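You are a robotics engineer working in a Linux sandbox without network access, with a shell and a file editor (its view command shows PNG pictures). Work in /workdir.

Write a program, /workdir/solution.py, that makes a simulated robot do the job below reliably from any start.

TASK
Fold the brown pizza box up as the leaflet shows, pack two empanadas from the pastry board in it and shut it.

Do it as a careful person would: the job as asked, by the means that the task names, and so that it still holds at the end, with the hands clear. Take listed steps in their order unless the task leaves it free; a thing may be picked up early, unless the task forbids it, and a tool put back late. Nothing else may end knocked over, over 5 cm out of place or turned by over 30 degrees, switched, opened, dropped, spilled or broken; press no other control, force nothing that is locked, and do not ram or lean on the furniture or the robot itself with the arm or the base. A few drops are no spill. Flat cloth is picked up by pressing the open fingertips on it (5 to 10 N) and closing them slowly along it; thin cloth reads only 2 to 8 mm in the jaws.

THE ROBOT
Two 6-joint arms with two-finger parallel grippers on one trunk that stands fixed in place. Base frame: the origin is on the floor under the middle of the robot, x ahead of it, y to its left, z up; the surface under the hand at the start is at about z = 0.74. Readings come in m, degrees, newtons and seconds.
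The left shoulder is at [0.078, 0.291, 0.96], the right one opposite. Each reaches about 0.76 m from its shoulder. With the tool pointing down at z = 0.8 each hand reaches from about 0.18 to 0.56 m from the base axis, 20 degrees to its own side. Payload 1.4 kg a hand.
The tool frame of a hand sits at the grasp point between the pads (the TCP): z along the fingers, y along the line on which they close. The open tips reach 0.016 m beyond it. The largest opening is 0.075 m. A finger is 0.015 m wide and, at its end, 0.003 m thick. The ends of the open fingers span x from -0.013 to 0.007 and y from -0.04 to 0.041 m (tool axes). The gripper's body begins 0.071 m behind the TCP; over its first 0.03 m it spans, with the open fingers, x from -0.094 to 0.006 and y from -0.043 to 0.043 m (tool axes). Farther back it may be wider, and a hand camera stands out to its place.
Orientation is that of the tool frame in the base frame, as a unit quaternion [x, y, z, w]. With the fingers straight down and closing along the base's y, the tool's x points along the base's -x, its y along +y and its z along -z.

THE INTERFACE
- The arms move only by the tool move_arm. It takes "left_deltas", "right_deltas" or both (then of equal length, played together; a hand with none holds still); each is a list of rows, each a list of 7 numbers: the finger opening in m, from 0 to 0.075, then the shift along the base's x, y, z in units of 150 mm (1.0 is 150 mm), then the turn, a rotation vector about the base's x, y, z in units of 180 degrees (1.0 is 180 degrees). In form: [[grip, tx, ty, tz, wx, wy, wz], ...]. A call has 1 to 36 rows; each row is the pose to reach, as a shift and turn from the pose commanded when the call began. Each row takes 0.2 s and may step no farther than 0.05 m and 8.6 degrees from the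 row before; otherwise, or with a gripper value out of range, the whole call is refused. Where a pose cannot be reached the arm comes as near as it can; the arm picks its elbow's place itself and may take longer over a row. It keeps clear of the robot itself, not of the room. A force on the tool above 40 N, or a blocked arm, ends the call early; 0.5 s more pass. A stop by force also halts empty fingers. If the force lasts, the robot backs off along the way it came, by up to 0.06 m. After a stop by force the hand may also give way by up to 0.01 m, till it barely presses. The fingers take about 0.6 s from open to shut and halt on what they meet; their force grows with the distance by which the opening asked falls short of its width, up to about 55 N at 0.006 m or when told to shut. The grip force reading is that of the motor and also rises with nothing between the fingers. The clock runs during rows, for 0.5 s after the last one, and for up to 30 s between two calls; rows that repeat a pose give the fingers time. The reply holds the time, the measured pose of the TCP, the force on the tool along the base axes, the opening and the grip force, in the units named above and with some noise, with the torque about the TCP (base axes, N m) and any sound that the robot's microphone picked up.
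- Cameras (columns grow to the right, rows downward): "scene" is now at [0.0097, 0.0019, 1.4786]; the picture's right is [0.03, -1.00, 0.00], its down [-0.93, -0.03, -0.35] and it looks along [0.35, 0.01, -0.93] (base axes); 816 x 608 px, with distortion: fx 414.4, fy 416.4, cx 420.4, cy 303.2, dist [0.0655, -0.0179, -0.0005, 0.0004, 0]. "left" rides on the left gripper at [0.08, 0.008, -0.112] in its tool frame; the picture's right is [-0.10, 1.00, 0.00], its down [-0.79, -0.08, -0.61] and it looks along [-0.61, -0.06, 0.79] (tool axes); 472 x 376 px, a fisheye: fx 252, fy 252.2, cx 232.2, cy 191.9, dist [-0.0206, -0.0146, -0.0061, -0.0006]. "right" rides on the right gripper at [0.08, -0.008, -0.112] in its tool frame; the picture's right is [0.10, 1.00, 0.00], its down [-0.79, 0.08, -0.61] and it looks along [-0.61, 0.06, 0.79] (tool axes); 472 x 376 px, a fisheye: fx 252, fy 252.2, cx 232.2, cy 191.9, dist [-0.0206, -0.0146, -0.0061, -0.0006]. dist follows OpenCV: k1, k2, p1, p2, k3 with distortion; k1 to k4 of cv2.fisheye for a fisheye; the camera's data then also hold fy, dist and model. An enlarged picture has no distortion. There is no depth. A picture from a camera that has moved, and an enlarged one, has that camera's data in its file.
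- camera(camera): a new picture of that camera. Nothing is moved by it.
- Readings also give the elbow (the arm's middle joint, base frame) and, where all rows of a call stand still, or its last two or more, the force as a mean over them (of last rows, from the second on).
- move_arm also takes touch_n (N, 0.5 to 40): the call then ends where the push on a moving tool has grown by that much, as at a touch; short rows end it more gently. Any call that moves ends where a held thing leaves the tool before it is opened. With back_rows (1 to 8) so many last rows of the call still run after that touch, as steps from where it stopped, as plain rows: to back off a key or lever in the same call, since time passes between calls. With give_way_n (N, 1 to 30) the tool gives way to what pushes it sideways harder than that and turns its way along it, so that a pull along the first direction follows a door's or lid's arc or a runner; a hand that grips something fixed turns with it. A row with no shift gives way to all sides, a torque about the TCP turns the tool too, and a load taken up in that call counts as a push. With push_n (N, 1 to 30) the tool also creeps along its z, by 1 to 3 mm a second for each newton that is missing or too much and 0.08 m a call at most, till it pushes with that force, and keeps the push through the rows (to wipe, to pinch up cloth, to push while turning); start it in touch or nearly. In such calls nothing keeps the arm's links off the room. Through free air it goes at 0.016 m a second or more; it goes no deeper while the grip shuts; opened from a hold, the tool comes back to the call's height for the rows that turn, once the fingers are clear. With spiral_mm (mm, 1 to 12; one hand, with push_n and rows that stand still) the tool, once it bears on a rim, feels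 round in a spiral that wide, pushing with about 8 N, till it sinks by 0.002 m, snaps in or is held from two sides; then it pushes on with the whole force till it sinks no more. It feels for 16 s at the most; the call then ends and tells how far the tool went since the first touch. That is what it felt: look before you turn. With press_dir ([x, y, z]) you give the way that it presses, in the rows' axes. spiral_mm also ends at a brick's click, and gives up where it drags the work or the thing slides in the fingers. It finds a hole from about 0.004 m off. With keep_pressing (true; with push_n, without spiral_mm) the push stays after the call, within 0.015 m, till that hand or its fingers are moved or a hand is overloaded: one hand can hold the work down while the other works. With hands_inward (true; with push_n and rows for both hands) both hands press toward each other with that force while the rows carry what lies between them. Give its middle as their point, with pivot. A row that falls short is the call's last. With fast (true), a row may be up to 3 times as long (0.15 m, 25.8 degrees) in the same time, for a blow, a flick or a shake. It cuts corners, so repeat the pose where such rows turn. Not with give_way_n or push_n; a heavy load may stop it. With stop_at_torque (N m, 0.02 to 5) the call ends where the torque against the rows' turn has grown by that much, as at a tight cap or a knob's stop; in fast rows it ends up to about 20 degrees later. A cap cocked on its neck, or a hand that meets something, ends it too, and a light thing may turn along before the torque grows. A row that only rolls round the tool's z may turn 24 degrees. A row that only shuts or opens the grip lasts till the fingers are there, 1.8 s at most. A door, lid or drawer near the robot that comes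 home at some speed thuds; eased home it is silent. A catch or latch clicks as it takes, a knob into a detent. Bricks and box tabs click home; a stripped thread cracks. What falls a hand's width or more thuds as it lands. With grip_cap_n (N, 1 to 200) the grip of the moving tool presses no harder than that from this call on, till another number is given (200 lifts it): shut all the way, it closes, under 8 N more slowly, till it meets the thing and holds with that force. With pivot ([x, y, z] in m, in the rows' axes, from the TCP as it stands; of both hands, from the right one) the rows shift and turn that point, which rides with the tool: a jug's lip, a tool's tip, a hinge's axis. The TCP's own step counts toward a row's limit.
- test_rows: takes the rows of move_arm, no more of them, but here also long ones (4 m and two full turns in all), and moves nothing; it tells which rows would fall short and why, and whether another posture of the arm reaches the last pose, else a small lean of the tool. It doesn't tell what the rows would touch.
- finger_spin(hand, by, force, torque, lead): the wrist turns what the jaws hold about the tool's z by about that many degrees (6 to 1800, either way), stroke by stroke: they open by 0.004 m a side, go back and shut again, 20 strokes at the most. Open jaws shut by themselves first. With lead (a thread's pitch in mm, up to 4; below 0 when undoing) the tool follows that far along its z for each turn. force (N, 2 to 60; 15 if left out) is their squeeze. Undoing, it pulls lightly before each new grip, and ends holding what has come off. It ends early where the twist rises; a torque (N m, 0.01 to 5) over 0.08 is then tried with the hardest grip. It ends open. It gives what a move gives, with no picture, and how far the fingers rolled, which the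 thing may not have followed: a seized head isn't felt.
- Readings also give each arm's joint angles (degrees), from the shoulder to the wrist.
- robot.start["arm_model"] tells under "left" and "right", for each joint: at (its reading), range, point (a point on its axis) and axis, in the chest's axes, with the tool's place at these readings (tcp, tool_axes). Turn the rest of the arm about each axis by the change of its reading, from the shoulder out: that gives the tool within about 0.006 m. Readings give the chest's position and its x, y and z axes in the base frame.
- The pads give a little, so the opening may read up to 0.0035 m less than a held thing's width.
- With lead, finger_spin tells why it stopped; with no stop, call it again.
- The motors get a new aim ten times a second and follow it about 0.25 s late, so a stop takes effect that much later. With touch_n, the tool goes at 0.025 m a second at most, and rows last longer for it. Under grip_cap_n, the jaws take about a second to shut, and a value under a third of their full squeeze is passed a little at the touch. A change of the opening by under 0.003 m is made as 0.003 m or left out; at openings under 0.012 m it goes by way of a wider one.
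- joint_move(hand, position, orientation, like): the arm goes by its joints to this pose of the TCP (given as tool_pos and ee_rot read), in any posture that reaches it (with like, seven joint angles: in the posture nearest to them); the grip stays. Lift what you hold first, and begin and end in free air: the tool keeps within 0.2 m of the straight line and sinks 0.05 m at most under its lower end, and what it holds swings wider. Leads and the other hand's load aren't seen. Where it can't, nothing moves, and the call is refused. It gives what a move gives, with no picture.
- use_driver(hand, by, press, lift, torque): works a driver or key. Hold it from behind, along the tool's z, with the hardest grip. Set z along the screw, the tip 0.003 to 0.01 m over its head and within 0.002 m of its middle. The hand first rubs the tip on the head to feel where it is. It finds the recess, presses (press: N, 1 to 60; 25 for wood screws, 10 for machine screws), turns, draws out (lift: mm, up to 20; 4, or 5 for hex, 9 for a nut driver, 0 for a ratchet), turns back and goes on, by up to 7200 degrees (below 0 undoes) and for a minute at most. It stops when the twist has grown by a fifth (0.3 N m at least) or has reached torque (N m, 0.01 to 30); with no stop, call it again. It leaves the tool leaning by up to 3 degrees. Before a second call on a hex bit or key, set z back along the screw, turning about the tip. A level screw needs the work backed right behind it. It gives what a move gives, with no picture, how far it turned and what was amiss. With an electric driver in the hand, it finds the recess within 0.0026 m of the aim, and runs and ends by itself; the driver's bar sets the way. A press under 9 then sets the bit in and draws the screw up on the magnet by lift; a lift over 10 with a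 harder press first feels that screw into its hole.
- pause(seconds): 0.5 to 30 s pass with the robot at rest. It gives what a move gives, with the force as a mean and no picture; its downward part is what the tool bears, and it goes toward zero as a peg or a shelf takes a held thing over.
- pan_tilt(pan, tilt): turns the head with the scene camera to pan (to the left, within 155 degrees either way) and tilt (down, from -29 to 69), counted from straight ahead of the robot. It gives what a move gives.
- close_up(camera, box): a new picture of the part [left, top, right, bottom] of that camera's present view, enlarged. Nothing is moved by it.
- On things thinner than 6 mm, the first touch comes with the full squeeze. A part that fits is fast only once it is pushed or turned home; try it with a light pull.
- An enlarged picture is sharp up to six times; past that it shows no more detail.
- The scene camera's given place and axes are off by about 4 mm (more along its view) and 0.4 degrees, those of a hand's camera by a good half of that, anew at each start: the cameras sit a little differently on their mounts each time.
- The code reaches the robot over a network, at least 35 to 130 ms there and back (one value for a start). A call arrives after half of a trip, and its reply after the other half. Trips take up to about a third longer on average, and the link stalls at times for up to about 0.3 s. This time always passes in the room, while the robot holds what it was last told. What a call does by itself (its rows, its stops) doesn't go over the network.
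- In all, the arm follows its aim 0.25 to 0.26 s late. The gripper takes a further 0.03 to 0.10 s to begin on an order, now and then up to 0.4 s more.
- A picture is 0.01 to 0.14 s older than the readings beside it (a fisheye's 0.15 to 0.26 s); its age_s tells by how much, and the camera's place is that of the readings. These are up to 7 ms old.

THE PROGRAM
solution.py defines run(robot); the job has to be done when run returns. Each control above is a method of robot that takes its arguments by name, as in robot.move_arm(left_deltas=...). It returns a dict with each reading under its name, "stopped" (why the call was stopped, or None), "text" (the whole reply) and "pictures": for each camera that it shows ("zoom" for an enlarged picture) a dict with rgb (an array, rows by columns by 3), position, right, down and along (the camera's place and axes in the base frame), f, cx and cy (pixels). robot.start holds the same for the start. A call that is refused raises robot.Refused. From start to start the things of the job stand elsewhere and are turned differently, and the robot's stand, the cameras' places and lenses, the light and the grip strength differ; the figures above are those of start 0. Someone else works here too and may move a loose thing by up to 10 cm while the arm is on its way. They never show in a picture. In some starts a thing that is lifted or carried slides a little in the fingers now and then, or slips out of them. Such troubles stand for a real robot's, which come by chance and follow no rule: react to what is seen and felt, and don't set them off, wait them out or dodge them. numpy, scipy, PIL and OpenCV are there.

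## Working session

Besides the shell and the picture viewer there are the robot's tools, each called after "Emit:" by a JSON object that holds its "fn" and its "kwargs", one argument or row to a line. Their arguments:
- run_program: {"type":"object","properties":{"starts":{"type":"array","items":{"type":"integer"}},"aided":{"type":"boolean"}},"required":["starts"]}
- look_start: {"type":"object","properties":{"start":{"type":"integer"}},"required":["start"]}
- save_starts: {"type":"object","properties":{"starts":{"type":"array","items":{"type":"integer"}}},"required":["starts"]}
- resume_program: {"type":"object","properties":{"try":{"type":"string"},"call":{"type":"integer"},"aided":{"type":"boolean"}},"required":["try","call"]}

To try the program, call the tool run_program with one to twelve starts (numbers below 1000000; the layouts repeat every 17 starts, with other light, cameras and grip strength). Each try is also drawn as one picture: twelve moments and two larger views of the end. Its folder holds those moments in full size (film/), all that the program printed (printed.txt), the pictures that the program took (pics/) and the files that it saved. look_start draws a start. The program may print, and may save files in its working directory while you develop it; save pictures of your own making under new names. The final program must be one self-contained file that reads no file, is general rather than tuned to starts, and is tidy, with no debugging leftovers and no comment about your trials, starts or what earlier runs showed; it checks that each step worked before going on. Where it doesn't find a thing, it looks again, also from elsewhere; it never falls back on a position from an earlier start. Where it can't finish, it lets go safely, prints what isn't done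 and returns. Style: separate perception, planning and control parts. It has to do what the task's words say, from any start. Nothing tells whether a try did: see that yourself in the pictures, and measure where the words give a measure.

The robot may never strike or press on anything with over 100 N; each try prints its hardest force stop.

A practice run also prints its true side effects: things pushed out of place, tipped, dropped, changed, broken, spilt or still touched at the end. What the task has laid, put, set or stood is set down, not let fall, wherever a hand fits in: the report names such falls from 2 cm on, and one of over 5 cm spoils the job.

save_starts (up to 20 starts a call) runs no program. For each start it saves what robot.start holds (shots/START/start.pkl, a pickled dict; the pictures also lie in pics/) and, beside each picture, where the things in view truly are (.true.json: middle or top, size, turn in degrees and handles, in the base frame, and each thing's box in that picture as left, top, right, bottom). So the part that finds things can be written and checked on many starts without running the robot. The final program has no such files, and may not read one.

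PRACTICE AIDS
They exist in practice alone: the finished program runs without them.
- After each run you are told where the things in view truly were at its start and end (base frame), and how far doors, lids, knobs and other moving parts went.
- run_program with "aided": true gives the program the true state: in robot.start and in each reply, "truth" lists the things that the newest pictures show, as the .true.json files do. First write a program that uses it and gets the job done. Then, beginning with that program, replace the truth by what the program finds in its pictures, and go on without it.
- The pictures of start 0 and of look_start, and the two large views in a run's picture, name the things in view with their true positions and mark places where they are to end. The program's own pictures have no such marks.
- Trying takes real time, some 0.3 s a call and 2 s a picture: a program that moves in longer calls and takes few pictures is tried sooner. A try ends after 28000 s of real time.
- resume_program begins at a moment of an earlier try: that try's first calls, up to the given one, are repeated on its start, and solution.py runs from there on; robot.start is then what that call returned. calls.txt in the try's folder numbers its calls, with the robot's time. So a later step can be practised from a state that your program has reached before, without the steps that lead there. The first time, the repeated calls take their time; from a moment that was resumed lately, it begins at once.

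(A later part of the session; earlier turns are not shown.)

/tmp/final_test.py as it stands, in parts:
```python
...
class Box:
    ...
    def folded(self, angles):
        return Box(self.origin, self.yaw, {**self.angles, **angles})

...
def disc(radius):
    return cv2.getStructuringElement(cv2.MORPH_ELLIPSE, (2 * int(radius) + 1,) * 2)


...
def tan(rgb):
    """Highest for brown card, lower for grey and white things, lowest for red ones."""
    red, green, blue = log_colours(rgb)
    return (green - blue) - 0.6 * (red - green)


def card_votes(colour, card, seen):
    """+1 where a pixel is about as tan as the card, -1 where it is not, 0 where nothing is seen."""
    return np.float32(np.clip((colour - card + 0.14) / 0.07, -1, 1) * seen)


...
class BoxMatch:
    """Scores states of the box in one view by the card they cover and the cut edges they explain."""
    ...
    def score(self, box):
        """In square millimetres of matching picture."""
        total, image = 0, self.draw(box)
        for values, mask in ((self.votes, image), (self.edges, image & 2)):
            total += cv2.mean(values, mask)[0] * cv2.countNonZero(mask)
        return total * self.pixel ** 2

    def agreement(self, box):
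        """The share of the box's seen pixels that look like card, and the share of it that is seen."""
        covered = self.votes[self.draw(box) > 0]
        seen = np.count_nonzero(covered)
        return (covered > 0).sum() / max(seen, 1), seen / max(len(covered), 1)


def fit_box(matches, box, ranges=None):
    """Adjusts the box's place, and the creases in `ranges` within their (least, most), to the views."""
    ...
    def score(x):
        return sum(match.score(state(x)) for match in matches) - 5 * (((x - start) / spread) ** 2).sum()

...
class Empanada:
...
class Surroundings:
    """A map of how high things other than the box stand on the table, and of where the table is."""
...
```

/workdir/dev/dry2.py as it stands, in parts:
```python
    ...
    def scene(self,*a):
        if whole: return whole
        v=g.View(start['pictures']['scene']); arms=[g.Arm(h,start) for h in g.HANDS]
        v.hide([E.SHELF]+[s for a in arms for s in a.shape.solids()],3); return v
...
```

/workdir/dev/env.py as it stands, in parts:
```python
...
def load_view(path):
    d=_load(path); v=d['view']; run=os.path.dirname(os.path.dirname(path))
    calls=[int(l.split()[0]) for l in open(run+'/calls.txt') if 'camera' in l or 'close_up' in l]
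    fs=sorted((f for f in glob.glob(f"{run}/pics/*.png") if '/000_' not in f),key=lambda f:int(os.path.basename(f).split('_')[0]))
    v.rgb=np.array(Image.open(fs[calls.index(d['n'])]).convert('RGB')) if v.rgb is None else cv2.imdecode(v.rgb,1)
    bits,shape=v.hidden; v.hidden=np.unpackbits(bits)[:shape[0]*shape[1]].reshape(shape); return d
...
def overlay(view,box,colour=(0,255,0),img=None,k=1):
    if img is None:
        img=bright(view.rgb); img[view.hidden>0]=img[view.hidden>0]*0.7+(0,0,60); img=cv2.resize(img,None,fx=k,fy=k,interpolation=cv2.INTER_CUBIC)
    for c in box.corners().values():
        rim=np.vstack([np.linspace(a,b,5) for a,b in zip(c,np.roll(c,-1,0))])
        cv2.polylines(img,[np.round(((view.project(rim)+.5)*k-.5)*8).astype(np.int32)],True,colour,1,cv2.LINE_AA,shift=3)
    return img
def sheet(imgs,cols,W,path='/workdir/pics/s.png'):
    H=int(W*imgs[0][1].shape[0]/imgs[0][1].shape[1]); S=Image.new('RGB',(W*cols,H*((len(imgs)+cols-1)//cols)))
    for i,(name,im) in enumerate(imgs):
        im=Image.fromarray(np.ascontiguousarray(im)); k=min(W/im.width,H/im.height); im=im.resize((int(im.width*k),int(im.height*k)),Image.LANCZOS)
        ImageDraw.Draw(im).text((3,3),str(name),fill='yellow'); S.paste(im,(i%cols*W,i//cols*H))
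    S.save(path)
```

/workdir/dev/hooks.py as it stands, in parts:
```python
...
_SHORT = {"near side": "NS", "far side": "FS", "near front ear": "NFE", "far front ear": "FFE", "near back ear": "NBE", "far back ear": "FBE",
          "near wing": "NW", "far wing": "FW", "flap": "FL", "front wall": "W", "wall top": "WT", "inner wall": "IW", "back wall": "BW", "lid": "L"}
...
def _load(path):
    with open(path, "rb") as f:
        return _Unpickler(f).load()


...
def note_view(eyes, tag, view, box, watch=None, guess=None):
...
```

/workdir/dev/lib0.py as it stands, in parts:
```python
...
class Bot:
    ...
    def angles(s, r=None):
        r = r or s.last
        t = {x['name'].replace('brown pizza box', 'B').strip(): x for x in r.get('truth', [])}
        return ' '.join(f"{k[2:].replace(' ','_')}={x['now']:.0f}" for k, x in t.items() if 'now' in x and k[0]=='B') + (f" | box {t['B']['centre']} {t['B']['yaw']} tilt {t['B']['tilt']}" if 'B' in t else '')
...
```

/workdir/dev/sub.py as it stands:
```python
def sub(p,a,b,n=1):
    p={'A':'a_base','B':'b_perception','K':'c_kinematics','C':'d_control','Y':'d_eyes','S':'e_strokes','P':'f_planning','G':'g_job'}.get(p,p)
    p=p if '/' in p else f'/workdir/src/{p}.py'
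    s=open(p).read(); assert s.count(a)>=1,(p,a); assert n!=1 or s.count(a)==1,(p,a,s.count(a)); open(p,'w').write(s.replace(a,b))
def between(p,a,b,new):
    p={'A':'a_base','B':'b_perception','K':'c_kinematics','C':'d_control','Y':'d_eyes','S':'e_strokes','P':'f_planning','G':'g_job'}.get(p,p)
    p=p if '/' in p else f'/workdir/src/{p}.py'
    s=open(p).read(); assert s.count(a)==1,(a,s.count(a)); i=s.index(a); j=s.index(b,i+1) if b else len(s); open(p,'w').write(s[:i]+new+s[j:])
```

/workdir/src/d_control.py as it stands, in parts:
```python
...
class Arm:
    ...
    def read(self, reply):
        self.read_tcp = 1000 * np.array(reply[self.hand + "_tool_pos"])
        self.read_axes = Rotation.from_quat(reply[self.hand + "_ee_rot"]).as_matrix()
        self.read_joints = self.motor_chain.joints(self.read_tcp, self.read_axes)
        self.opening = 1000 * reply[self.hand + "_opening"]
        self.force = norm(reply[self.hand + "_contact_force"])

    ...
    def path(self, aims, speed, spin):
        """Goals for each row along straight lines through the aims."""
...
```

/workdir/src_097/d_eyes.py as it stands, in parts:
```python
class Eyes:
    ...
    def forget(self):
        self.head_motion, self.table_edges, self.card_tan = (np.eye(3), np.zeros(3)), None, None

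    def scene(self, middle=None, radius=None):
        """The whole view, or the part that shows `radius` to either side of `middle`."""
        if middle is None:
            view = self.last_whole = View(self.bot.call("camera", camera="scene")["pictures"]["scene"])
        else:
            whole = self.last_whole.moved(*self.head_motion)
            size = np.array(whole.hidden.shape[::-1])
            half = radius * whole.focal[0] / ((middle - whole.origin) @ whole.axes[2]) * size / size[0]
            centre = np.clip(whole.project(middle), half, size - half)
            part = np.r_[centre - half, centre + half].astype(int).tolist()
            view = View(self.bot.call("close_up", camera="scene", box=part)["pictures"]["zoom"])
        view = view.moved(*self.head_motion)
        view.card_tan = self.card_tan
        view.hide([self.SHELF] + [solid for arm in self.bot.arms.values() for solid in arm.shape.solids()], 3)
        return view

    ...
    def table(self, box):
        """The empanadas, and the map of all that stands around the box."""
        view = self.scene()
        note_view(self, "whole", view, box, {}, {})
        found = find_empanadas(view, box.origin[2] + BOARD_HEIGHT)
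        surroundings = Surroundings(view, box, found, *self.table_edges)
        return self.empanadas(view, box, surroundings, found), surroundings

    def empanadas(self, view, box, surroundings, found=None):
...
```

```bash
cd /workdir && sed -n '/^class Box/,$p' src/a_base.py; sed -n '/^def fit_box/,/^def search_box/p' src/b_perception.py
```

```text
class Box:
    """Where the box lies, and how far each crease is folded (0 flat, 90 square)."""

    def __init__(self, origin, yaw, angles=None):
        self.origin = np.array(origin, float)
        self.yaw = float(yaw)
        self.axes = turn(Z, yaw)
        self.angles = {**dict.fromkeys(PANELS, 0.0), **(angles or {})}
        self._frames = None

    def placed(self, x, y, yaw):
        return Box((x, y, self.origin[2]), yaw, self.angles)

    def folded(self, angles):
        return Box(self.origin, self.yaw, {**self.angles, **angles})

    @property
    def place(self):
        return np.array([*self.origin[:2], self.yaw])

    @property
    def swing(self):
        return self.angles["back wall"] + self.angles["lid"]

    def way_to(self, goal):
        """About how far the card has to move to lie like the goal."""
        return norm((goal.place - self.place) * (1, 1, 2.5))

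    def point(self, local):
        return self.origin + np.asarray(local, float) @ self.axes.T

    def local(self, point):
        return (np.asarray(point) - self.origin) @ self.axes

    def holds(self, xy):
        return bool(np.all(np.abs(self.local([*xy, 0])[:2]) < (HALF_U, HALF_V)))

    def frames(self):
        """For each panel the rotation and shift that take it from the flat blank into the room."""
        if self._frames is None:
            self._frames = {"floor": (self.axes, self.origin)}
            for name, panel in PANELS.items():
                if panel.parent:
                    rotation, shift = self._frames[panel.parent]
                    fold = turn(cross(panel.outward, Z), self.angles[name])
                    self._frames[name] = (rotation @ fold, shift + rotation @ (panel.hinge - fold @ panel.hinge))
        return self._frames

    def corners(self):
        return {name: PANELS[name].corners @ r.T + t for name, (r, t) in self.frames().items()}

    def distance(self, points, ignore=()):
        """About how near the points come to the card."""
        nearest = np.inf
        for name, (rotation, shift) in self.frames().items():
            if name not in ignore and len(points):
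                flat = (points - shift) @ rotation
                beside = (flat[:, :2] @ PANELS[name].normals.T - PANELS[name].offsets).max(1)
                nearest = min(nearest, np.hypot(np.maximum(beside, 0), flat[:, 2] - CARD / 2).min() - CARD / 2)
        return nearest
def fit_box(matches, box, ranges=None):
    """Adjusts the box's place, and the creases in `ranges` within their (least, most), to the views."""
    ranges = ranges or {}
    names = list(ranges)
    start = np.r_[box.place, [np.clip(box.angles[name], *ranges[name]) for name in names]]
    low, high = np.array([(-np.inf, np.inf)] * 3 + [ranges[name] for name in names], float).T
    spread = np.r_[10, 10, 5, (high - low)[3:] / 4]

    def state(x):
        return box.placed(*x[:3]).folded(dict(zip(names, x[3:])))

    def score(x):
        return sum(match.score(state(x)) for match in matches) - 5 * (((x - start) / spread) ** 2).sum()

    def climb(x, value, moves):
        for move in moves:
            for sign in (1, -1):
                while True:
                    trial = np.clip(x + sign * move, low, high)
                    gain = score(trial) - value
                    if gain <= 0:
                        break
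                    x, value = trial, value + gain
        return x, value

    units = np.diag(np.r_[1, 1, 0.4, np.full(len(names), 2.0)])
    swings = [units[2] + np.radians(0.4) * 100 * np.r_[box.axes[:2, 0], np.zeros(len(start) - 2)]]
    swings += [units[3 + i] - units[3 + names.index(PANELS[name].parent)]
               for i, name in enumerate(names) if PANELS[name].parent in names]
    moves = np.vstack([units, swings])
    x, value = start, score(start)
    for scale in (4, 2, 1, 1, 0.5, 0.25):
        x, value = climb(x, value, scale * moves)
        for i in range(3, len(x)) if scale in (4, 2) else ():
            for angle in np.arange(low[i], high[i], 5):
                trial = np.where(np.arange(len(x)) == i, angle, x)
                x, value = max((x, value), (trial, score(trial)), key=lambda pair: pair[1])
    return state(x)


def outline_samples(box, nearest, step):
    """Points on the flat blank's edge, with their outward normals, that have the table beside them."""
    points, normals = [], []
    for run in OUTLINE:
        for a, b in zip(np.array(run[:-1]), np.array(run[1:])):
            length = norm(b - a)
            along = (b - a) / length
            for d in np.arange(2 + step / 2, length - 2, step) if length > 7 else ():
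                for sign in (1, -1):
                    points.append([*(a + d * along) * [sign, 1], CARD])
                    normals.append([sign * along[1], -along[0], 0])
    points, normals = box.point(points), np.array(normals) @ box.axes.T
    beside_table = points[:, 0] + 10 * normals[:, 0] > nearest
    return points[beside_table], normals[beside_table]


def sight_blank(view, box, nearest):
    """The rigid motion that puts the view's camera right, judged by the flat blank's outline.

    Returns its rotation and shift, and the number of outline samples that agree with it.
    """
    (points, normals), middle = outline_samples(box, nearest, 4), box.point((0, 60, CARD))
    image = np.sqrt(cv2.GaussianBlur(view.rgb[..., 1].astype(np.float32), (0, 0), 0.7) + 4)
    hidden = view.hidden.astype(np.float32)

    def corrected(x):
        rotation = from_rotvec(x[3:] / 200)
        return rotation, middle + x[:3] - rotation @ middle

    def pixels(x, at=points):
        return view.moved(*corrected(x)).project(at)

    x = np.zeros(6)
    for reach in (10, 7, 4, 3, 2):
        at = pixels(x)
        along = pixels(x, points + np.cross(Z, normals)) - at
        along /= np.linalg.norm(along, axis=1)[:, None] + 1e-9
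        out = along[:, ::-1] * [1, -1]
        out *= np.sign(((pixels(x, points + normals) - at) * out).sum(1))[:, None]
        steps = np.arange(-reach - 1, reach + 1.1, 0.5)
        lines = at[:, None] + steps[:, None] * out[:, None]
        profile = sum(sample(image, lines + k * along[:, None]) for k in (-1, 0, 1)) / 3
        drop, steps = profile[:, :-4] - profile[:, 4:], steps[2:-2]
        peak = np.clip(np.argmax(drop * (1 - 0.3 * np.abs(steps) / reach), 1), 1, len(steps) - 2)
        a, b, c = (drop[np.arange(len(peak)), peak + k] for k in (-1, 0, 1))
        offset = steps[peak] + 0.5 * np.clip(0.5 * (a - c) / np.minimum(a - 2 * b + c, -1e-6), -1, 1)
        found, usable = at + offset[:, None] * out, (b > 0.8) & (sample(hidden, lines, border=1).max(1) < 0.01)

        def misfit(x):
            return np.r_[((found - pixels(x)) * out).sum(1) * usable, 0.01 * x]

        x = least_squares(misfit, x, loss="cauchy", f_scale=max(0.3, reach / 8), max_nfev=12).x
    return *corrected(x), int((usable & (np.abs(misfit(x)[:-6]) < 1)).sum())


def aim_at_blank(view, box, nearest):
    """The view turned about its camera till the blank's outline lies on an edge from light to dark."""
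    points, normals = outline_samples(box, nearest, 8)
    inner, outer = points - 4 * normals, points + 4 * normals
    image = np.sqrt(cv2.GaussianBlur(view.rgb[..., 1].astype(np.float32), (0, 0), 1.5) + 4)
    slides = np.array(list(itertools.product(range(-39, 40, 3), repeat=2)))
    best = (-np.inf, view)
    for roll in range(-10, 11, 2):
        spin = turn(Z, roll)[:2, :2]
        a, b = ((view.project(p) - view.centre) @ spin.T + view.centre + slides[:, None] for p in (inner, outer))
        usable = sample(view.hidden.astype(np.float32), b, border=1) < 0.01
        scores = (np.clip(sample(image, a) - sample(image, b), -1, 2) * usable).sum(1)
        if scores.max() > best[0]:
            right, down = slides[scores.argmax()] / view.focal
            rotation = from_rotvec(np.array([down, -right, -np.radians(roll)]) @ view.axes)
            best = (scores.max(), view.moved(rotation, view.origin - rotation @ view.origin))
    return best[1]


@dataclass(eq=False)
class Empanada:
    middle: np.ndarray      # x, y
    yaw: float              # of its long axis, with the crimp to the left
    foot: float             # the height of what it lies on


EMPANADA_HEIGHT, BOARD_HEIGHT = 30, 14


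def _empanada_shape():
    """Points on an empanada's body and along its crimp; x runs along it, y toward the crimp."""
    along, around = np.meshgrid(np.radians(np.linspace(-88, 88, 17)), np.radians(np.arange(0, 360, 20)))
    girth, arc = np.cos(along) ** 0.8, np.linspace(0, np.pi, 24)
    body = np.dstack([46 * np.sin(along), 20.5 * girth * (1 + np.cos(around)) - 23,
                      10 + girth * np.sin(around) * np.where(around < np.pi, 20, 10)])
    return body.reshape(-1, 3), np.c_[49.5 * np.cos(arc), 42.5 * np.sin(arc) - 21, np.full(len(arc), 12)]


class EmpanadaMatch:
    """Finds the empanada near a place by the outline of its golden body and by its pale, beaded crimp.

    Places and directions on the table are complex numbers here.
    """

    BODY, CRIMP = _empanada_shape()

    def __init__(self, view, ground, near):
        self.ground, self.top = ground, TopView(view, ground + EMPANADA_HEIGHT / 2, near - 110, near + 110, cell=1.5)
        _, green, blue = log_colours(self.top.rgb, 0.7)
        light, colour = ((cv2.Sobel(a, -1, 1, 0) + 1j * cv2.Sobel(a, -1, 0, 1)) / 8 * self.top.seen
                         for a in (green, cv2.GaussianBlur(green - blue, (0, 0), 0.7)))
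        self.edges = 3 * colour ** 2 / (abs(colour) ** 2 + 0.015 ** 2) + 1.2 * light ** 2 / (abs(light) ** 2 + 0.03 ** 2)
        squares = light ** 2 + colour ** 2
        total, *one_way = (cv2.GaussianBlur(a, (0, 0), 2)
                           for a in (abs(light) ** 2 + abs(colour) ** 2, squares.real, squares.imag))
        self.beads = (np.log(np.sqrt(np.maximum(total - np.hypot(*one_way), 0)) + 0.01)
                      + 2.2 * np.maximum(green, np.percentile(green, 75) - 0.5))
        _, yaw, *middle = max(self._best_near(near, yaw, 28, 3.5) for yaw in range(0, 360, 8))
        _, yaw, *middle = max(self._best_near(middle, yaw + more, 4, 1) for more in range(-6, 7, 2))
        self.best = Empanada(np.array(middle), yaw, ground)
        self.gold = self._gold()

    def _sample(self, image, places):
        return sample(np.float32(image), (np.dstack([places.real, places.imag]) - self.top.low) / self.top.cell)

    def _lines(self, middle, yaw):
        """The body's outline with its outward directions, and the crimp, as the camera would see them."""
        body, crimp = (self.top.cast(points @ turn(Z, yaw).T + (*middle, self.ground)) for points in (self.BODY, self.CRIMP))
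        hull = cv2.convexHull(np.float32(body))[:, 0] @ (1, 1j)
        way = np.r_[0, np.cumsum(abs(np.roll(hull, -1) - hull))]
        outline = np.interp(np.arange(48) * way[-1] / 48, way, np.r_[hull, hull[0]])
        along = np.roll(outline, -1) - np.roll(outline, 1)
        return outline, -1j * along / abs(along), crimp @ (1, 1j)

    def _edge_along(self, outline, outward):
        edges = self._sample(self.edges.real, outline) - 1j * self._sample(self.edges.imag, outline)
        return (edges * outward ** 2).real.mean(1)

    def _best_near(self, middle, yaw, reach, step):
        outline, outward, crimp = self._lines(middle, yaw)
        shifts = np.array(list(itertools.product(np.arange(-reach, reach + 1, step), repeat=2)))
        moves = shifts @ [[1], [1j]]
        scores = self._edge_along(outline + moves, outward) + self._sample(self.beads, crimp + moves).mean(1)
        return scores.max(), yaw, *(middle + shifts[scores.argmax()])

    def _gold(self):
        """How golden the body is; 0 unless its outline is clear and it stands out from what lies around it."""
        outline, outward, _ = self._lines(self.best.middle, self.best.yaw)
        inside, outside = (self._sample(tan(self.top.rgb), outline + np.outer(ways, outward))
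                           for ways in ((-4, -9, -14), (13,)))
        gold = np.percentile(inside, 75)
        return gold * (self._edge_along(outline, outward)[0] > 1.2 and gold > max(0.28, np.median(outside) + 0.19))


def find_empanadas(view, ground):
    """The empanadas in the workspace, taken to lie on something `ground` high."""
    top = TopView(view, ground + EMPANADA_HEIGHT / 2, *WORKSPACE, cell=3)
    golden = np.float32(np.maximum(tan(top.rgb), 0) * top.seen)
    spots, found = cv2.GaussianBlur(golden, (0, 0), 3) - 0.5 * cv2.blur(golden, (35, 35)), []
    for _ in range(6):
        spot = top.xy[np.unravel_index(spots.argmax(), spots.shape)]
        match = EmpanadaMatch(view, ground, spot)
        if match.gold and all(norm(match.best.middle - known.best.middle) > 40 for known in found):
            found.append(match)
        along, across, _ = np.moveaxis((top.xy - match.best.middle) @ turn(Z, match.best.yaw)[:2], -1, 0)
        spots[(np.hypot(along / 65, across / 35) < 1) | (np.linalg.norm(top.xy - spot, axis=2) < 25)] = -1
    return [match.best for match in found if match.gold > max(known.gold for known in found) - 0.2]


def find_table_edges(view, box):
    """The least x and the greatest y at which the table is known to be there."""
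    def lines(axis, low, high):
        top = TopView(view, box.origin[2], low, high, cell=2)
        red, green, _ = log_colours(top.rgb, 0.8)
        masked = ~top.seen | (cv2.dilate(top.shadow(box), disc(5)) > 0) | (green > np.log(150))
        green, redness, masked, places = (a.T if axis else a for a in (green, red - green, masked, top.xy[..., axis]))
        steps = np.abs(green[:, 4:] - green[:, :-4]) + 2 * np.abs(redness[:, 4:] - redness[:, :-4])
        steps, masked = cv2.dilate(steps, np.ones((1, 3))), cv2.dilate(masked.astype(np.uint8), np.ones((1, 7))) > 0
        return [(place, np.percentile(step[~mask], 35))
                for place, step, mask in zip(places[0, 2:], steps.T, masked.T[2:]) if (~mask).sum() > 40]

    rim = np.vstack(list(box.corners().values()))
    low, high = rim.min(0), rim.max(0)
    near = lines(0, (100, -300), (max(box.origin[0] - 50, 300), 400))
    nearest = max([x - 4 for x, step in near if step > 0.6], default=min(near[0][0] if near else np.inf, low[0] + 20))
    left = lines(1, (nearest + 30, high[1] - 20), (nearest + 350, max(high[1] + 50, 680)))
    return nearest, min([y for y, step in left if step > 0.23], default=left[-1][0] if left else high[1])


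class Surroundings:
    """A map of how high things other than the box stand on the table, and of where the table is."""

    CELL = 4
    LEAN = 4.0      # a standing leaflet rises at most so many mm for each mm behind its foot

    def __init__(self, view, box, empanadas, nearest, leftmost):
        self.table, self.nearest, self.leftmost = box.origin[2], nearest, leftmost
        top = TopView(view, self.table, *WORKSPACE, self.CELL)
        self.low, self.size = top.low, np.array(top.seen.shape)
        (red, green, _), card = log_colours(top.rgb), top.shadow(box)
        on_card = (card > 0) & top.seen
        bare = (cv2.dilate(card, disc(10)) > cv2.dilate(card, disc(3))) & top.seen & (top.xy[..., 0] > nearest)
        bare &= green <= np.median(green[bare & (green <= np.median(green[on_card]))]) + 0.5
        light, redness = ((np.median(a[bare]) + np.median(a[on_card])) / 2 for a in (green, red - green))
        by_food = np.any([np.linalg.norm(top.xy - e.middle, axis=2) < 95 for e in empanadas], axis=0)
        pale = (green > light - 0.2 * by_food) & (red - green < np.minimum(
            redness, np.median((red - green)[on_card]) + 0.08) + 0.1 * by_food)
        standing_out = cv2.morphologyEx(np.where(top.seen, green, 9).astype(np.float32), cv2.MORPH_TOPHAT, disc(14)) > 0.6
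        things = ((pale | standing_out) & top.seen & (cv2.dilate(card, disc(2)) == 0)
                  & (top.xy[..., 0] > nearest + 8) & (top.xy[..., 1] < leftmost))
        things = cv2.morphologyEx(things.astype(np.uint8), cv2.MORPH_OPEN, disc(1))
        count, labels = cv2.connectedComponents(things)
        self.heights, (self.food, self.board) = np.zeros(labels.shape, np.float32), np.zeros((2, *labels.shape), bool)
        for label in range(1, count):
            blob = (labels == label).astype(np.uint8)
            area, hull = blob.sum() * self.CELL ** 2, blob.copy()
            cv2.fillConvexPoly(hull, cv2.convexHull(cv2.findNonZero(blob)), 1)
            food = any(hull[self.cells(e.middle[None])] for e in empanadas)
            if area > 40000 or (blob[:, -1].sum() > 20 and not food):
                behind_foot = np.cumsum(np.maximum.accumulate(blob, 1), 1) * self.CELL
                self.heights = np.maximum(self.heights, np.minimum(behind_foot * self.LEAN, 285), dtype=np.float32)
            elif area > 12000 or food:
                self.food |= hull > 0
                self.board |= (hull > 0) & (area > 12000)
            elif area > 400:
                self.heights = np.maximum(self.heights, blob * np.float32(110))
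        self._padded = {}

    def padded(self, margin, at_food):
        if (margin, at_food) not in self._padded:
            heights = np.maximum(self.heights, self.food * np.float32(0 if at_food else BOARD_HEIGHT + EMPANADA_HEIGHT))
            self._padded[margin, at_food] = cv2.dilate(heights, disc(np.ceil(margin / self.CELL)))
        return self._padded[margin, at_food]

    def cells(self, points):
        index = np.round((points[:, :2] - self.low) / self.CELL).astype(int)[:, ::-1]
        return tuple(np.clip(index, 0, self.size - 1).T)

    def clear_of(self, points, margin, at_food=False):
        heights = self.padded(margin, at_food)[self.cells(points)]
        return not np.any((heights > 0) & (points[:, 2] - self.table < heights + margin / 2))

    def on_board(self, place):
        return self.board[self.cells(place[None])][0]

    def on_table(self, points, margin):
        """Whether those of the points that lie at the table's height have the table under them."""
        low = points[points[:, 2] < self.table + 4]
        return bool(np.all((low[:, 0] > self.nearest + margin) & (low[:, 1] < self.leftmost - margin)))
```

```bash
cd /workdir && sed -n '/^class BoxMatch/,/^def fit_box/p' src/b_perception.py; cat dev/env.py
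```

```text
class BoxMatch:
    """Scores states of the box in one view by the card they cover and the cut edges they explain."""

    def __init__(self, view, box):
        self.view = view
        self.pixel = norm(box.origin - view.origin) / view.focal[0]
        self.line = max(1, int(round(2 / self.pixel)))
        colour, seen = tan(view.rgb), view.hidden == 0
        inside = seen & (cv2.erode(self.draw(box), disc(4)) > 0)
        self.card_tan = view.card_tan or (np.median(colour[inside]) if inside.sum() > 200 else np.percentile(colour, 93))
        self.votes = card_votes(colour, self.card_tan, seen)
        light = log_colours(view.rgb, 0.6)[1]
        slope = np.hypot(cv2.Sobel(light, -1, 1, 0), cv2.Sobel(light, -1, 0, 1)) / (8 * self.pixel)
        self.edges = (cv2.GaussianBlur(np.minimum(slope / 0.15, 1), (0, 0), 0.7 / self.pixel) - 0.3) * seen
        self.edges = self.edges.astype(np.float32)

    def draw(self, box):
        """1 where the box shows a face, 3 where it shows a free edge."""
        image = np.zeros(self.view.hidden.shape, np.uint8)
        corners, frames = box.corners(), box.frames()
        depth = {name: norm(c.mean(0) - self.view.origin) - 1.5 * c[:, 2].mean() for name, c in corners.items()}
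        for name in sorted(corners, key=depth.get, reverse=True):
            rim = corners[name]
            if self.view.fisheye:
                rim = (rim[:, None] + (np.roll(rim, -1, 0) - rim)[:, None] * np.arange(4)[:, None] / 4).reshape(-1, 3)
            across = frames[name][0][:, 2] * CARD / 2
            pixels = np.round(self.view.project([rim, rim + across, rim - across]) * 8).astype(np.int32)
            cv2.fillConvexPoly(image, cv2.convexHull(pixels[1:].reshape(-1, 2)), 1, shift=3)
            if name.split()[-1] in ("side", "ear", "wing", "flap") or name == "inner wall":
                free = np.roll(pixels[0], -(4 if self.view.fisheye else 1), 0)
                cv2.polylines(image, [free[:len(free) - 3 * self.view.fisheye]], False, 3, self.line, shift=3)
        return image

    def score(self, box):
        """In square millimetres of matching picture."""
        total, image = 0, self.draw(box)
        for values, mask in ((self.votes, image), (self.edges, image & 2)):
            total += cv2.mean(values, mask)[0] * cv2.countNonZero(mask)
        return total * self.pixel ** 2

    def agreement(self, box):
        """The share of the box's seen pixels that look like card, and the share of it that is seen."""
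        covered = self.votes[self.draw(box) > 0]
        seen = np.count_nonzero(covered)
        return (covered > 0).sum() / max(seen, 1), seen / max(len(covered), 1)


def fit_box(matches, box, ranges=None):
import sys,os,pickle,json,time,numpy as np
sys.path.insert(0,'/workdir/dev'); import build
os.makedirs('/tmp/env',exist_ok=True); os.chdir('/tmp/env')
exec(compile(build.dev(dict(views=False)),'solution.py','exec'))
def start_of(st): return pickle.load(open(f'/workdir/shots/{st}/start.pkl','rb'))
class Free:
    def clear_of(s,*a): return True
    def on_table(s,*a): return True
def all_needs():
    needs,angles=[],{}
    for step in make_steps():
        needs+=[(step.what[:26]+f' {i}',step.teams,{**angles,**stage}) for i,stage in enumerate(step.stages)]
        angles={**angles,**step.result}
    return needs
def why(P,stroke,spare):
    arm,keys=P.arms[stroke.hand],stroke.keys(); out=[]
    aims=[stroke.hover(),*keys] if type(stroke).hover is not Stroke.hover else keys
    for i,aim in enumerate(aims):
        q=arm.chain.joints(aim.tcp,aim.axes); qp=arm.pushing(q,aim.wrench)
        for tag,qq,m in (('q',q,4+2*spare),('qp',qp,2+2*spare)):
            room=np.degrees(np.minimum(qq-arm.chain.limits[:,0],arm.chain.limits[:,1]-qq))
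            if room.min()<m: out.append(f'k{i}:{tag}j{room.argmin()}={room.min():.0f}')
        sh=Shape(arm.chain.linkage(q),aim.opening); sp=Shape(arm.chain.linkage(qp),aim.opening)
        if min(sh.trunk_gap,sp.trunk_gap)<8*spare: out.append(f'k{i}:shelf={min(sh.trunk_gap,sp.trunk_gap):.0f}')
        if not P.surroundings.clear_of(sh.hand,8+6*spare,stroke.at_food): out.append(f'k{i}:things')
        if not P.surroundings.on_table(sh.hand,5*spare): out.append(f'k{i}:offtable')
        b=aim.box or stroke.box
        if b.distance(sh.above_tips,stroke.touches)<0.8:
            out.append(f'k{i}:card '+','.join(f'{n}={b.distance(sh.above_tips,[m for m in PANELS if m!=n]):.1f}' for n in PANELS if n not in stroke.touches and b.distance(sh.above_tips,[m for m in PANELS if m!=n])<0.8))
    return out
def explain(P,teams,spare,n=3):
    for team in teams:
        ok=[]
        for role in team:
            role=sorted(role,key=lambda s:s.cost); good=[s for s in role if P.shapes(s,spare)]; ok.append(good)
            print('    role',type(role[0]).__name__,role[0].hand,len(good),'of',len(role))
            if not good:
                for s in role[:n]: print('       ',s,why(P,s,spare))
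        if len(ok)==2 and all(ok):
            res=[]
            for a in ok[0][:8]:
                for b in ok[1][:8]:
                    f,s=P.shapes(a,spare),P.shapes(b,spare)
                    g=[round(min(p.gap(q) for p,q in zip(x,y))) for x,y in itertools.zip_longest(f,s,fillvalue=s[-1])]; res.append((min(g),g,a,b))
            print('       best gap',max(res,key=lambda r:r[0]))
import glob
from PIL import Image, ImageDraw
def load_view(path):
    d=_load(path); v=d['view']; run=os.path.dirname(os.path.dirname(path))
    calls=[int(l.split()[0]) for l in open(run+'/calls.txt') if 'camera' in l or 'close_up' in l]
    fs=sorted((f for f in glob.glob(f"{run}/pics/*.png") if '/000_' not in f),key=lambda f:int(os.path.basename(f).split('_')[0]))
    v.rgb=np.array(Image.open(fs[calls.index(d['n'])]).convert('RGB')) if v.rgb is None else cv2.imdecode(v.rgb,1)
    bits,shape=v.hidden; v.hidden=np.unpackbits(bits)[:shape[0]*shape[1]].reshape(shape); return d
def views(pattern,tag=''):
    for p in sorted(glob.glob(f'/workdir/runs/{pattern}/views/*.pkl')):
        d=_load(p)
        if d['tag'].startswith(tag): d=load_view(p); d['path']=p; d['name']=p.split('/')[3][4:]+':'+str(d['n']); yield d
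def bright(rgb):
    a=rgb.astype(float); g=min(2.5,max(1,235/np.percentile(a,99))); return (255*np.clip(a*g/255,0,1)**0.85).astype('u1')
def overlay(view,box,colour=(0,255,0),img=None,k=1):
    if img is None:
        img=bright(view.rgb); img[view.hidden>0]=img[view.hidden>0]*0.7+(0,0,60); img=cv2.resize(img,None,fx=k,fy=k,interpolation=cv2.INTER_CUBIC)
    for c in box.corners().values():
        rim=np.vstack([np.linspace(a,b,5) for a,b in zip(c,np.roll(c,-1,0))])
        cv2.polylines(img,[np.round(((view.project(rim)+.5)*k-.5)*8).astype(np.int32)],True,colour,1,cv2.LINE_AA,shift=3)
    return img
def sheet(imgs,cols,W,path='/workdir/pics/s.png'):
    H=int(W*imgs[0][1].shape[0]/imgs[0][1].shape[1]); S=Image.new('RGB',(W*cols,H*((len(imgs)+cols-1)//cols)))
    for i,(name,im) in enumerate(imgs):
        im=Image.fromarray(np.ascontiguousarray(im)); k=min(W/im.width,H/im.height); im=im.resize((int(im.width*k),int(im.height*k)),Image.LANCZOS)
        ImageDraw.Draw(im).text((3,3),str(name),fill='yellow'); S.paste(im,(i%cols*W,i//cols*H))
    S.save(path)
```

```bash
cd /workdir && cat > /tmp/t1.py <<'E'
exec(open('/workdir/dev/env.py').read())
imgs=[]
for pat in ('098_*','09[0-7]_*'):
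  for p in sorted(glob.glob(f'/workdir/runs/{pat}/views/*.pkl')):
    d=_load(p)
    if d['tag']=='scene' and d['watch'] and 'lid' in d['watch'] and d['watch']['lid'][1]>80:
        d=load_view(p); box=d['box']; m=BoxMatch(d['view'],box)
        a=fit_box([m],box.folded({"flap":50,"back wall":45,"lid":30}),{"back wall":(15,66),"lid":(0,66)})
        b=fit_box([m],box.folded({"flap":87,"back wall":89,"lid":91}),{"back wall":(66,93),"lid":(55,95)})
        print(p.split('/')[3],d['n'],'true',round(d['truth']['back wall']),round(d['truth']['lid']),'open',round(a.angles['back wall']),round(a.angles['lid']),round(m.score(a)),np.round(m.agreement(a)[0],2),'shut',round(b.angles['back wall']),round(b.angles['lid']),round(m.score(b)),np.round(m.agreement(b)[0],2),flush=True)
        if '78' in p.split('/')[3] and len(imgs)<2: imgs.append((d['n'],overlay(d['view'],b,(255,0,0),overlay(d['view'],a))))
sheet(imgs,2,600)
E
timeout 550 python3 /tmp/t1.py
```

```text
098_start70 969 true 87 95 open 66 42 22341 0.82 shut 86 95 27711 0.96
098_start72 1128 true 87 95 open 66 36 23717 0.84 shut 86 93 26603 0.95
098_start73 1094 true 88 95 open 66 46 22681 0.82 shut 88 93 28073 0.97
098_start74 1051 true 87 93 open 66 40 21026 0.8 shut 87 94 26597 0.95
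098_start76 1049 true 87 95 open 66 44 22012 0.81 shut 86 95 27565 0.96
098_start78 1050 true 87 95 open 66 45 25905 0.87 shut 88 59 27236 0.94
098_start78 1058 true 87 95 open 66 44 25900 0.87 shut 88 58 27161 0.94
098_start78 1074 true 87 95 open 66 44 25885 0.87 shut 88 58 27210 0.94
098_start78 1083 true 87 95 open 66 44 25901 0.87 shut 88 58 27195 0.94
098_start78 989 true 87 95 open 66 45 26272 0.87 shut 88 58 27637 0.94
098_start78 997 true 87 95 open 66 44 25790 0.87 shut 88 58 27165 0.94
098_start79 1046 true 87 95 open 66 38 21417 0.81 shut 88 94 26605 0.95
098_start80 1013 true 35 0 open 38 0 60096 0.99 shut 66 95 30074 0.95
098_start80 1076 true 87 94 open 66 46 21677 0.8 shut 87 94 26833 0.94
098_start82 1052 true 88 95 open 66 42 21848 0.81 shut 88 95 27621 0.97
098_start84 982 true 88 95 open 66 43 24445 0.84 shut 87 95 27506 0.96
098_start85 1159 true 87 95 open 66 56 23447 0.82 shut 89 90 27265 0.96
090_start60 998 true 87 94 open 66 49 22969 0.82 shut 87 93 27673 0.96
```

View /workdir/pics/s.png

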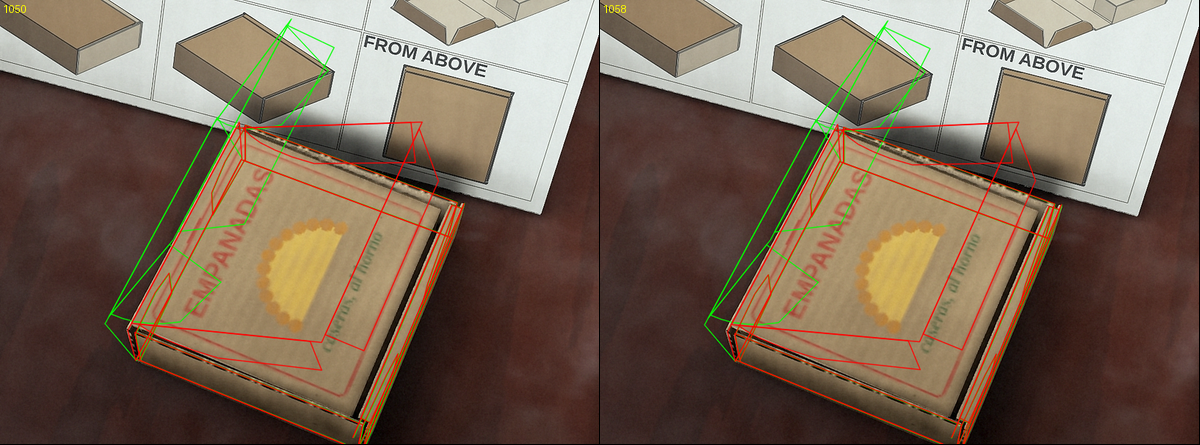

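```bash
cd /workdir && sed -n '1,/^class BoxMatch/p' src/b_perception.py
```

```text
# ---------------------------------------------------------------------------------------
# Perception
# ---------------------------------------------------------------------------------------

class View:
    """A picture with its camera. `hidden` marks the pixels that the robot itself covers."""

    card_tan = None     # how tan the card looks to this camera, if that is known

    def __init__(self, picture):
        self.rgb = np.asarray(picture["rgb"])
        self.origin = 1000 * np.array(picture["position"], float)
        self.axes = Rotation.from_matrix([picture[k] for k in ("right", "down", "along")]).as_matrix()
        self.focal = np.array([picture["f"], picture.get("fy", picture["f"])], float)
        self.centre = np.array([picture["cx"], picture["cy"]], float)
        self.fisheye = picture.get("model") == "fisheye"
        self.dist = picture.get("dist")
        self.hidden = np.zeros(self.rgb.shape[:2], np.uint8)

    def moved(self, rotation, shift):
        """The same picture with the camera's pose put through a rigid motion."""
        view = copy.copy(self)
        view.origin, view.axes = rotation @ self.origin + shift, self.axes @ rotation.T
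        return view

    def project(self, points):
        seen = (np.asarray(points) - self.origin) @ self.axes.T
        xy, depth, k = seen[..., :2], seen[..., 2:], self.dist
        if self.fisheye:
            r = np.linalg.norm(xy, axis=-1, keepdims=True) + 1e-9
            t = np.minimum(np.arctan2(r, depth), 1.35)
            xy = xy / r * t * (1 + k[0] * t ** 2 + k[1] * t ** 4 + k[2] * t ** 6 + k[3] * t ** 8)
        else:
            xy = xy / np.maximum(depth, 20)
            if k is not None:
                xy = np.clip(xy, -1.3, 1.3)
                x, y, r2 = xy[..., 0], xy[..., 1], (xy ** 2).sum(-1)
                grow = 1 + k[0] * r2 + k[1] * r2 ** 2 + k[4] * r2 ** 3
                xy = np.stack([x * grow + 2 * k[2] * x * y + k[3] * (r2 + 2 * x * x),
                               y * grow + 2 * k[3] * x * y + k[2] * (r2 + 2 * y * y)], -1)
        return self.centre + self.focal * xy

    def hide(self, solids, margin):
        """Marks what the convex hulls of these point sets cover, grown by `margin` pixels."""
        for solid in solids:
            solid = solid[(solid - self.origin) @ self.axes[2] > 20]
            if len(solid) > 2:
                hull = cv2.convexHull(np.clip(self.project(solid), -8000, 8000).astype(np.int32))
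                cv2.fillConvexPoly(self.hidden, hull, 1)
                cv2.polylines(self.hidden, [hull], True, 1, 2 * margin + 1)
        if self.fisheye:
            rows, columns = np.indices(self.hidden.shape)
            self.hidden[np.hypot(columns - self.centre[0], rows - self.centre[1]) > 0.95 * self.focal[0]] = 1


def sample(image, pixels, border=None):
    mode = cv2.BORDER_REPLICATE if border is None else cv2.BORDER_CONSTANT
    return cv2.remap(image, pixels.astype(np.float32), None, cv2.INTER_LINEAR, borderMode=mode,
                     borderValue=border or 0)


def disc(radius):
    return cv2.getStructuringElement(cv2.MORPH_ELLIPSE, (2 * int(radius) + 1,) * 2)


class TopView:
    """A view cast onto a level plane: columns run along x and rows along y, `cell` mm apart."""

    def __init__(self, view, height, low, high, cell):
        self.camera, self.height, self.low, self.cell = view.origin, height, np.array(low, float), cell
        x, y = np.meshgrid(*(np.arange(a, b, cell) for a, b in zip(low, high)))
        self.xy = np.stack([x, y], -1)
        pixels = view.project(np.dstack([x, y, np.full_like(x, height, float)]))
        self.rgb = sample(view.rgb, pixels)
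        self.seen = sample(view.hidden.astype(np.float32), pixels, border=1) < 0.01

    def cast(self, points):
        """Where the points appear on the plane."""
        rays = points - self.camera
        return self.camera[:2] + rays[:, :2] * (self.height - self.camera[2]) / rays[:, 2:]

    def shadow(self, box):
        """The cells that the box covers as seen from the camera."""
        mask = np.zeros(self.seen.shape, np.uint8)
        for corners in box.corners().values():
            cells = (self.cast(corners) - self.low) / self.cell
            cv2.fillConvexPoly(mask, np.round(cells * 8).astype(np.int32), 1, shift=3)
        return mask


def log_colours(rgb, blur=1.0):
    return np.log(cv2.GaussianBlur(rgb.astype(np.float32), (0, 0), blur) + 5).transpose(2, 0, 1)


def tan(rgb):
    """Highest for brown card, lower for grey and white things, lowest for red ones."""
    red, green, blue = log_colours(rgb)
    return (green - blue) - 0.6 * (red - green)


def card_votes(colour, card, seen):
    """+1 where a pixel is about as tan as the card, -1 where it is not, 0 where nothing is seen."""
    return np.float32(np.clip((colour - card + 0.14) / 0.07, -1, 1) * seen)


WORKSPACE = (100, -650), (900, 700)


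def search_box(view, box, yaws, within=np.inf):
    """The place, `within` that far of the box's, where its outline best matches card-coloured cells."""
    top = TopView(view, box.origin[2] + CARD, *WORKSPACE, cell=4)
    colour, too_far = tan(top.rgb), np.linalg.norm(top.xy - box.origin[:2], axis=2) > within
    votes = card_votes(colour, view.card_tan or np.percentile(colour[top.seen], 93), top.seen)
    reach, best = 340, (-np.inf, box)
    patch = TopView(view, top.height, box.origin[:2] - reach, box.origin[:2] + reach + 1, top.cell)
    for yaw in yaws:
        inside = patch.shadow(box.placed(*box.origin[:2], yaw))
        template = 2.0 * inside - cv2.dilate(inside, disc(4))
        match = cv2.filter2D(votes, -1, template.astype(np.float32), borderType=cv2.BORDER_CONSTANT)
        _, score, _, (column, row) = cv2.minMaxLoc(match, np.uint8(~too_far))
        if score > best[0]:
            best = (score, box.placed(*top.xy[row, column], yaw))
    return best[1]


class BoxMatch:
```

```bash
cd /workdir && cp -r src src_098 && cat > /tmp/e1.py <<'E'
exec(open('/workdir/dev/sub.py').read())
sub('B','''        self.heights, (self.food, self.board) = np.zeros(labels.shape, np.float32), np.zeros((2, *labels.shape), bool)
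''','''        self.heights, (self.food, self.board) = np.zeros(labels.shape, np.float32), np.zeros((2, *labels.shape), bool)
        self.drawings = []      # the outlines of what looks like card on the leaflet
        like_card = (card_votes(tan(top.rgb), view.card_tan, top.seen) > 0) & (cv2.dilate(card, disc(3)) == 0)
''')
sub('B','''np.minimum(behind_foot * self.LEAN, 285), dtype=np.float32)
''','''np.minimum(behind_foot * self.LEAN, 285), dtype=np.float32)
                drawn = cv2.morphologyEx(hull & like_card, cv2.MORPH_OPEN, disc(2))
                self.drawings += [np.insert(self.low + self.CELL * outline[:, 0], 2, self.table, 1)
                                  for outline in cv2.findContours(drawn, cv2.RETR_EXTERNAL, cv2.CHAIN_APPROX_SIMPLE)[0]]
''')
sub('Y','''        self.head_motion, self.table_edges, self.card_tan = (np.eye(3), np.zeros(3)), None, None
''','''        self.head_motion, self.table_edges, self.card_tan, self.drawings = (np.eye(3), np.zeros(3)), None, None, []
''')
sub('Y','''    def scene(self, middle=None, radius=None):
''','''    def scene(self, middle=None, radius=None):
''')
sub('Y','''        view.hide([self.SHELF] + [solid''','''        view.hide([self.SHELF, *self.drawings] + [solid''')
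sub('Y','''        view = self.scene()
        note_view(self, "whole", view, box, {}, {})
''','''        self.drawings = []
        view = self.scene()
        note_view(self, "whole", view, box, {}, {})
''')
sub('Y','''        surroundings = Surroundings(view, box, found, *self.table_edges)
''','''        surroundings = Surroundings(view, box, found, *self.table_edges)
        self.drawings = surroundings.drawings
''')
E
python3 /tmp/e1.py && cat > /tmp/t2.py <<'E'
exec(open('/workdir/dev/env.py').read())
import re
imgs=[]
for run in sorted(glob.glob('/workdir/runs/098_*')):
    edges=[eval(l.split('edges')[1]) for l in open(run+'/log.txt') if ' edges ' in l][0]
    dr=[]
    for p in sorted(glob.glob(run+'/views/*.pkl'),key=lambda p:int(os.path.basename(p)[:-4])):
        d=_load(p)
        if d['tag']=='whole' and d['truth'].get('lid',0)<50:
            d=load_view(p); s=Surroundings(d['view'],d['box'],[Empanada(1000*np.array(t['centre'][:2]),0,754) for t in d['things'] if t['name']=='empanada'],*edges); dr=s.drawings
        if d['tag']=='scene' and d['watch'] and (('lid' in d['watch']) or 'far wing' in d['watch']):
            d=load_view(p); box=d['box']; out=[]
            for hide in (0,1):
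                if hide: d['view'].hide(dr,3)
                m=BoxMatch(d['view'],box)
                f=max((fit_box([m],s,d['watch']) for s in (box,box.folded(d['guess']))),key=m.score)
                out.append([round(f.angles[k]) for k in d['watch']])
            print(run[-2:],d['n'],[_SHORT[k] for k in d['watch']],[round(d['truth'][k]) for k in d['watch']],*out,flush=True)
            if 'lid' in d['watch'] and d['truth']['lid']>50 and (not imgs or imgs[-1][0]!=run[-2:]): imgs.append((run[-2:],overlay(d['view'],f)))
sheet(imgs,4,320)
E
timeout 570 python3 /tmp/t2.py
```

```text
70 587 ['FW'] [19] [45] [45]
70 615 ['FW'] [26] [44] [44]
70 641 ['FW'] [49] [54] [54]
70 669 ['FW'] [94] [96] [96]
70 841 ['BW', 'L'] [35, 0] [32, 0] [32, 0]
70 969 ['BW', 'L'] [87, 95] [87, 95] [87, 95]
72 746 ['FW'] [7] [6] [6]
72 768 ['FW'] [24] [20] [20]
72 792 ['FW'] [31] [48] [48]
72 820 ['FW'] [90] [92] [92]
72 994 ['BW', 'L'] [35, 0] [31, 0] [30, 1]
72 1128 ['BW', 'L'] [87, 95] [86, 93] [86, 93]
73 600 ['FW'] [11] [9] [9]
73 620 ['FW'] [22] [20] [20]
73 640 ['FW'] [31] [30] [30]
73 664 ['FW'] [90] [92] [92]
73 823 ['BW', 'L'] [34, 0] [31, 0] [31, 0]
73 1094 ['BW', 'L'] [88, 95] [88, 95] [88, 95]
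74 624 ['FW'] [19] [16] [16]
74 646 ['FW'] [26] [23] [23]
74 668 ['FW'] [37] [49] [49]
74 696 ['FW'] [91] [93] [93]
74 904 ['BW', 'L'] [34, 0] [30, 0] [30, 0]
74 1051 ['BW', 'L'] [87, 93] [87, 94] [87, 94]
76 671 ['FW'] [20] [17] [17]
76 695 ['FW'] [29] [28] [28]
76 723 ['FW'] [77] [80] [80]
76 745 ['FW'] [93] [95] [95]
76 919 ['BW', 'L'] [34, 0] [32, 0] [32, 0]
76 1049 ['BW', 'L'] [87, 95] [87, 94] [87, 94]
78 616 ['FW'] [17] [13] [13]
78 638 ['FW'] [23] [18] [18]
78 656 ['FW'] [26] [18] [18]
78 680 ['FW'] [32] [48] [48]
78 708 ['FW'] [91] [93] [93]
78 874 ['BW', 'L'] [34, 0] [30, 0] [32, 0]
78 989 ['BW', 'L'] [87, 95] [90, 15] [88, 70]
78 997 ['BW', 'L'] [87, 95] [87, 19] [88, 94]
78 1050 ['BW', 'L'] [87, 95] [88, 18] [88, 60]
78 1058 ['BW', 'L'] [87, 95] [88, 18] [88, 60]
78 1074 ['BW', 'L'] [87, 95] [88, 18] [88, 60]
78 1083 ['BW', 'L'] [87, 95] [88, 18] [88, 94]
79 719 ['FW'] [18] [16] [16]
79 741 ['FW'] [30] [28] [28]
79 767 ['FW'] [92] [94] [94]
79 924 ['BW', 'L'] [34, 0] [31, 2] [31, 2]
79 1046 ['BW', 'L'] [87, 95] [88, 94] [88, 94]
80 647 ['FW'] [6] [4] [4]
80 667 ['FW'] [17] [14] [14]
80 689 ['FW'] [24] [18] [18]
80 713 ['FW'] [34] [46] [46]
80 741 ['FW'] [94] [96] [96]
80 922 ['BW', 'L'] [35, 0] [30, 0] [30, 0]
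80 1013 ['BW', 'L'] [35, 0] [30, 0] [30, 0]
80 1076 ['BW', 'L'] [87, 94] [87, 94] [87, 94]
82 676 ['FW'] [12] [12] [12]
82 696 ['FW'] [22] [46] [46]
82 724 ['FW'] [48] [56] [56]
82 752 ['FW'] [93] [95] [95]
82 934 ['BW', 'L'] [35, 0] [32, 0] [32, 0]
82 1052 ['BW', 'L'] [88, 95] [88, 95] [88, 95]
84 604 ['FW'] [10] [7] [7]
84 622 ['FW'] [26] [36] [36]
84 650 ['FW'] [35] [48] [48]
84 678 ['FW'] [92] [94] [94]
84 852 ['BW', 'L'] [34, 0] [31, 0] [31, 0]
84 982 ['BW', 'L'] [88, 95] [87, 95] [87, 95]
85 715 ['FW'] [4] [2] [2]
85 731 ['FW'] [13] [8] [8]
85 747 ['FW'] [16] [12] [12]
85 767 ['FW'] [18] [13] [13]
85 787 ['FW'] [25] [18] [18]
85 809 ['FW'] [30] [23] [23]
85 829 ['FW'] [35] [48] [48]
85 851 ['FW'] [92] [94] [94]
85 1012 ['BW', 'L'] [34, 0] [31, 0] [31, 0]
85 1159 ['BW', 'L'] [87, 95] [89, 90] [89, 90]
```

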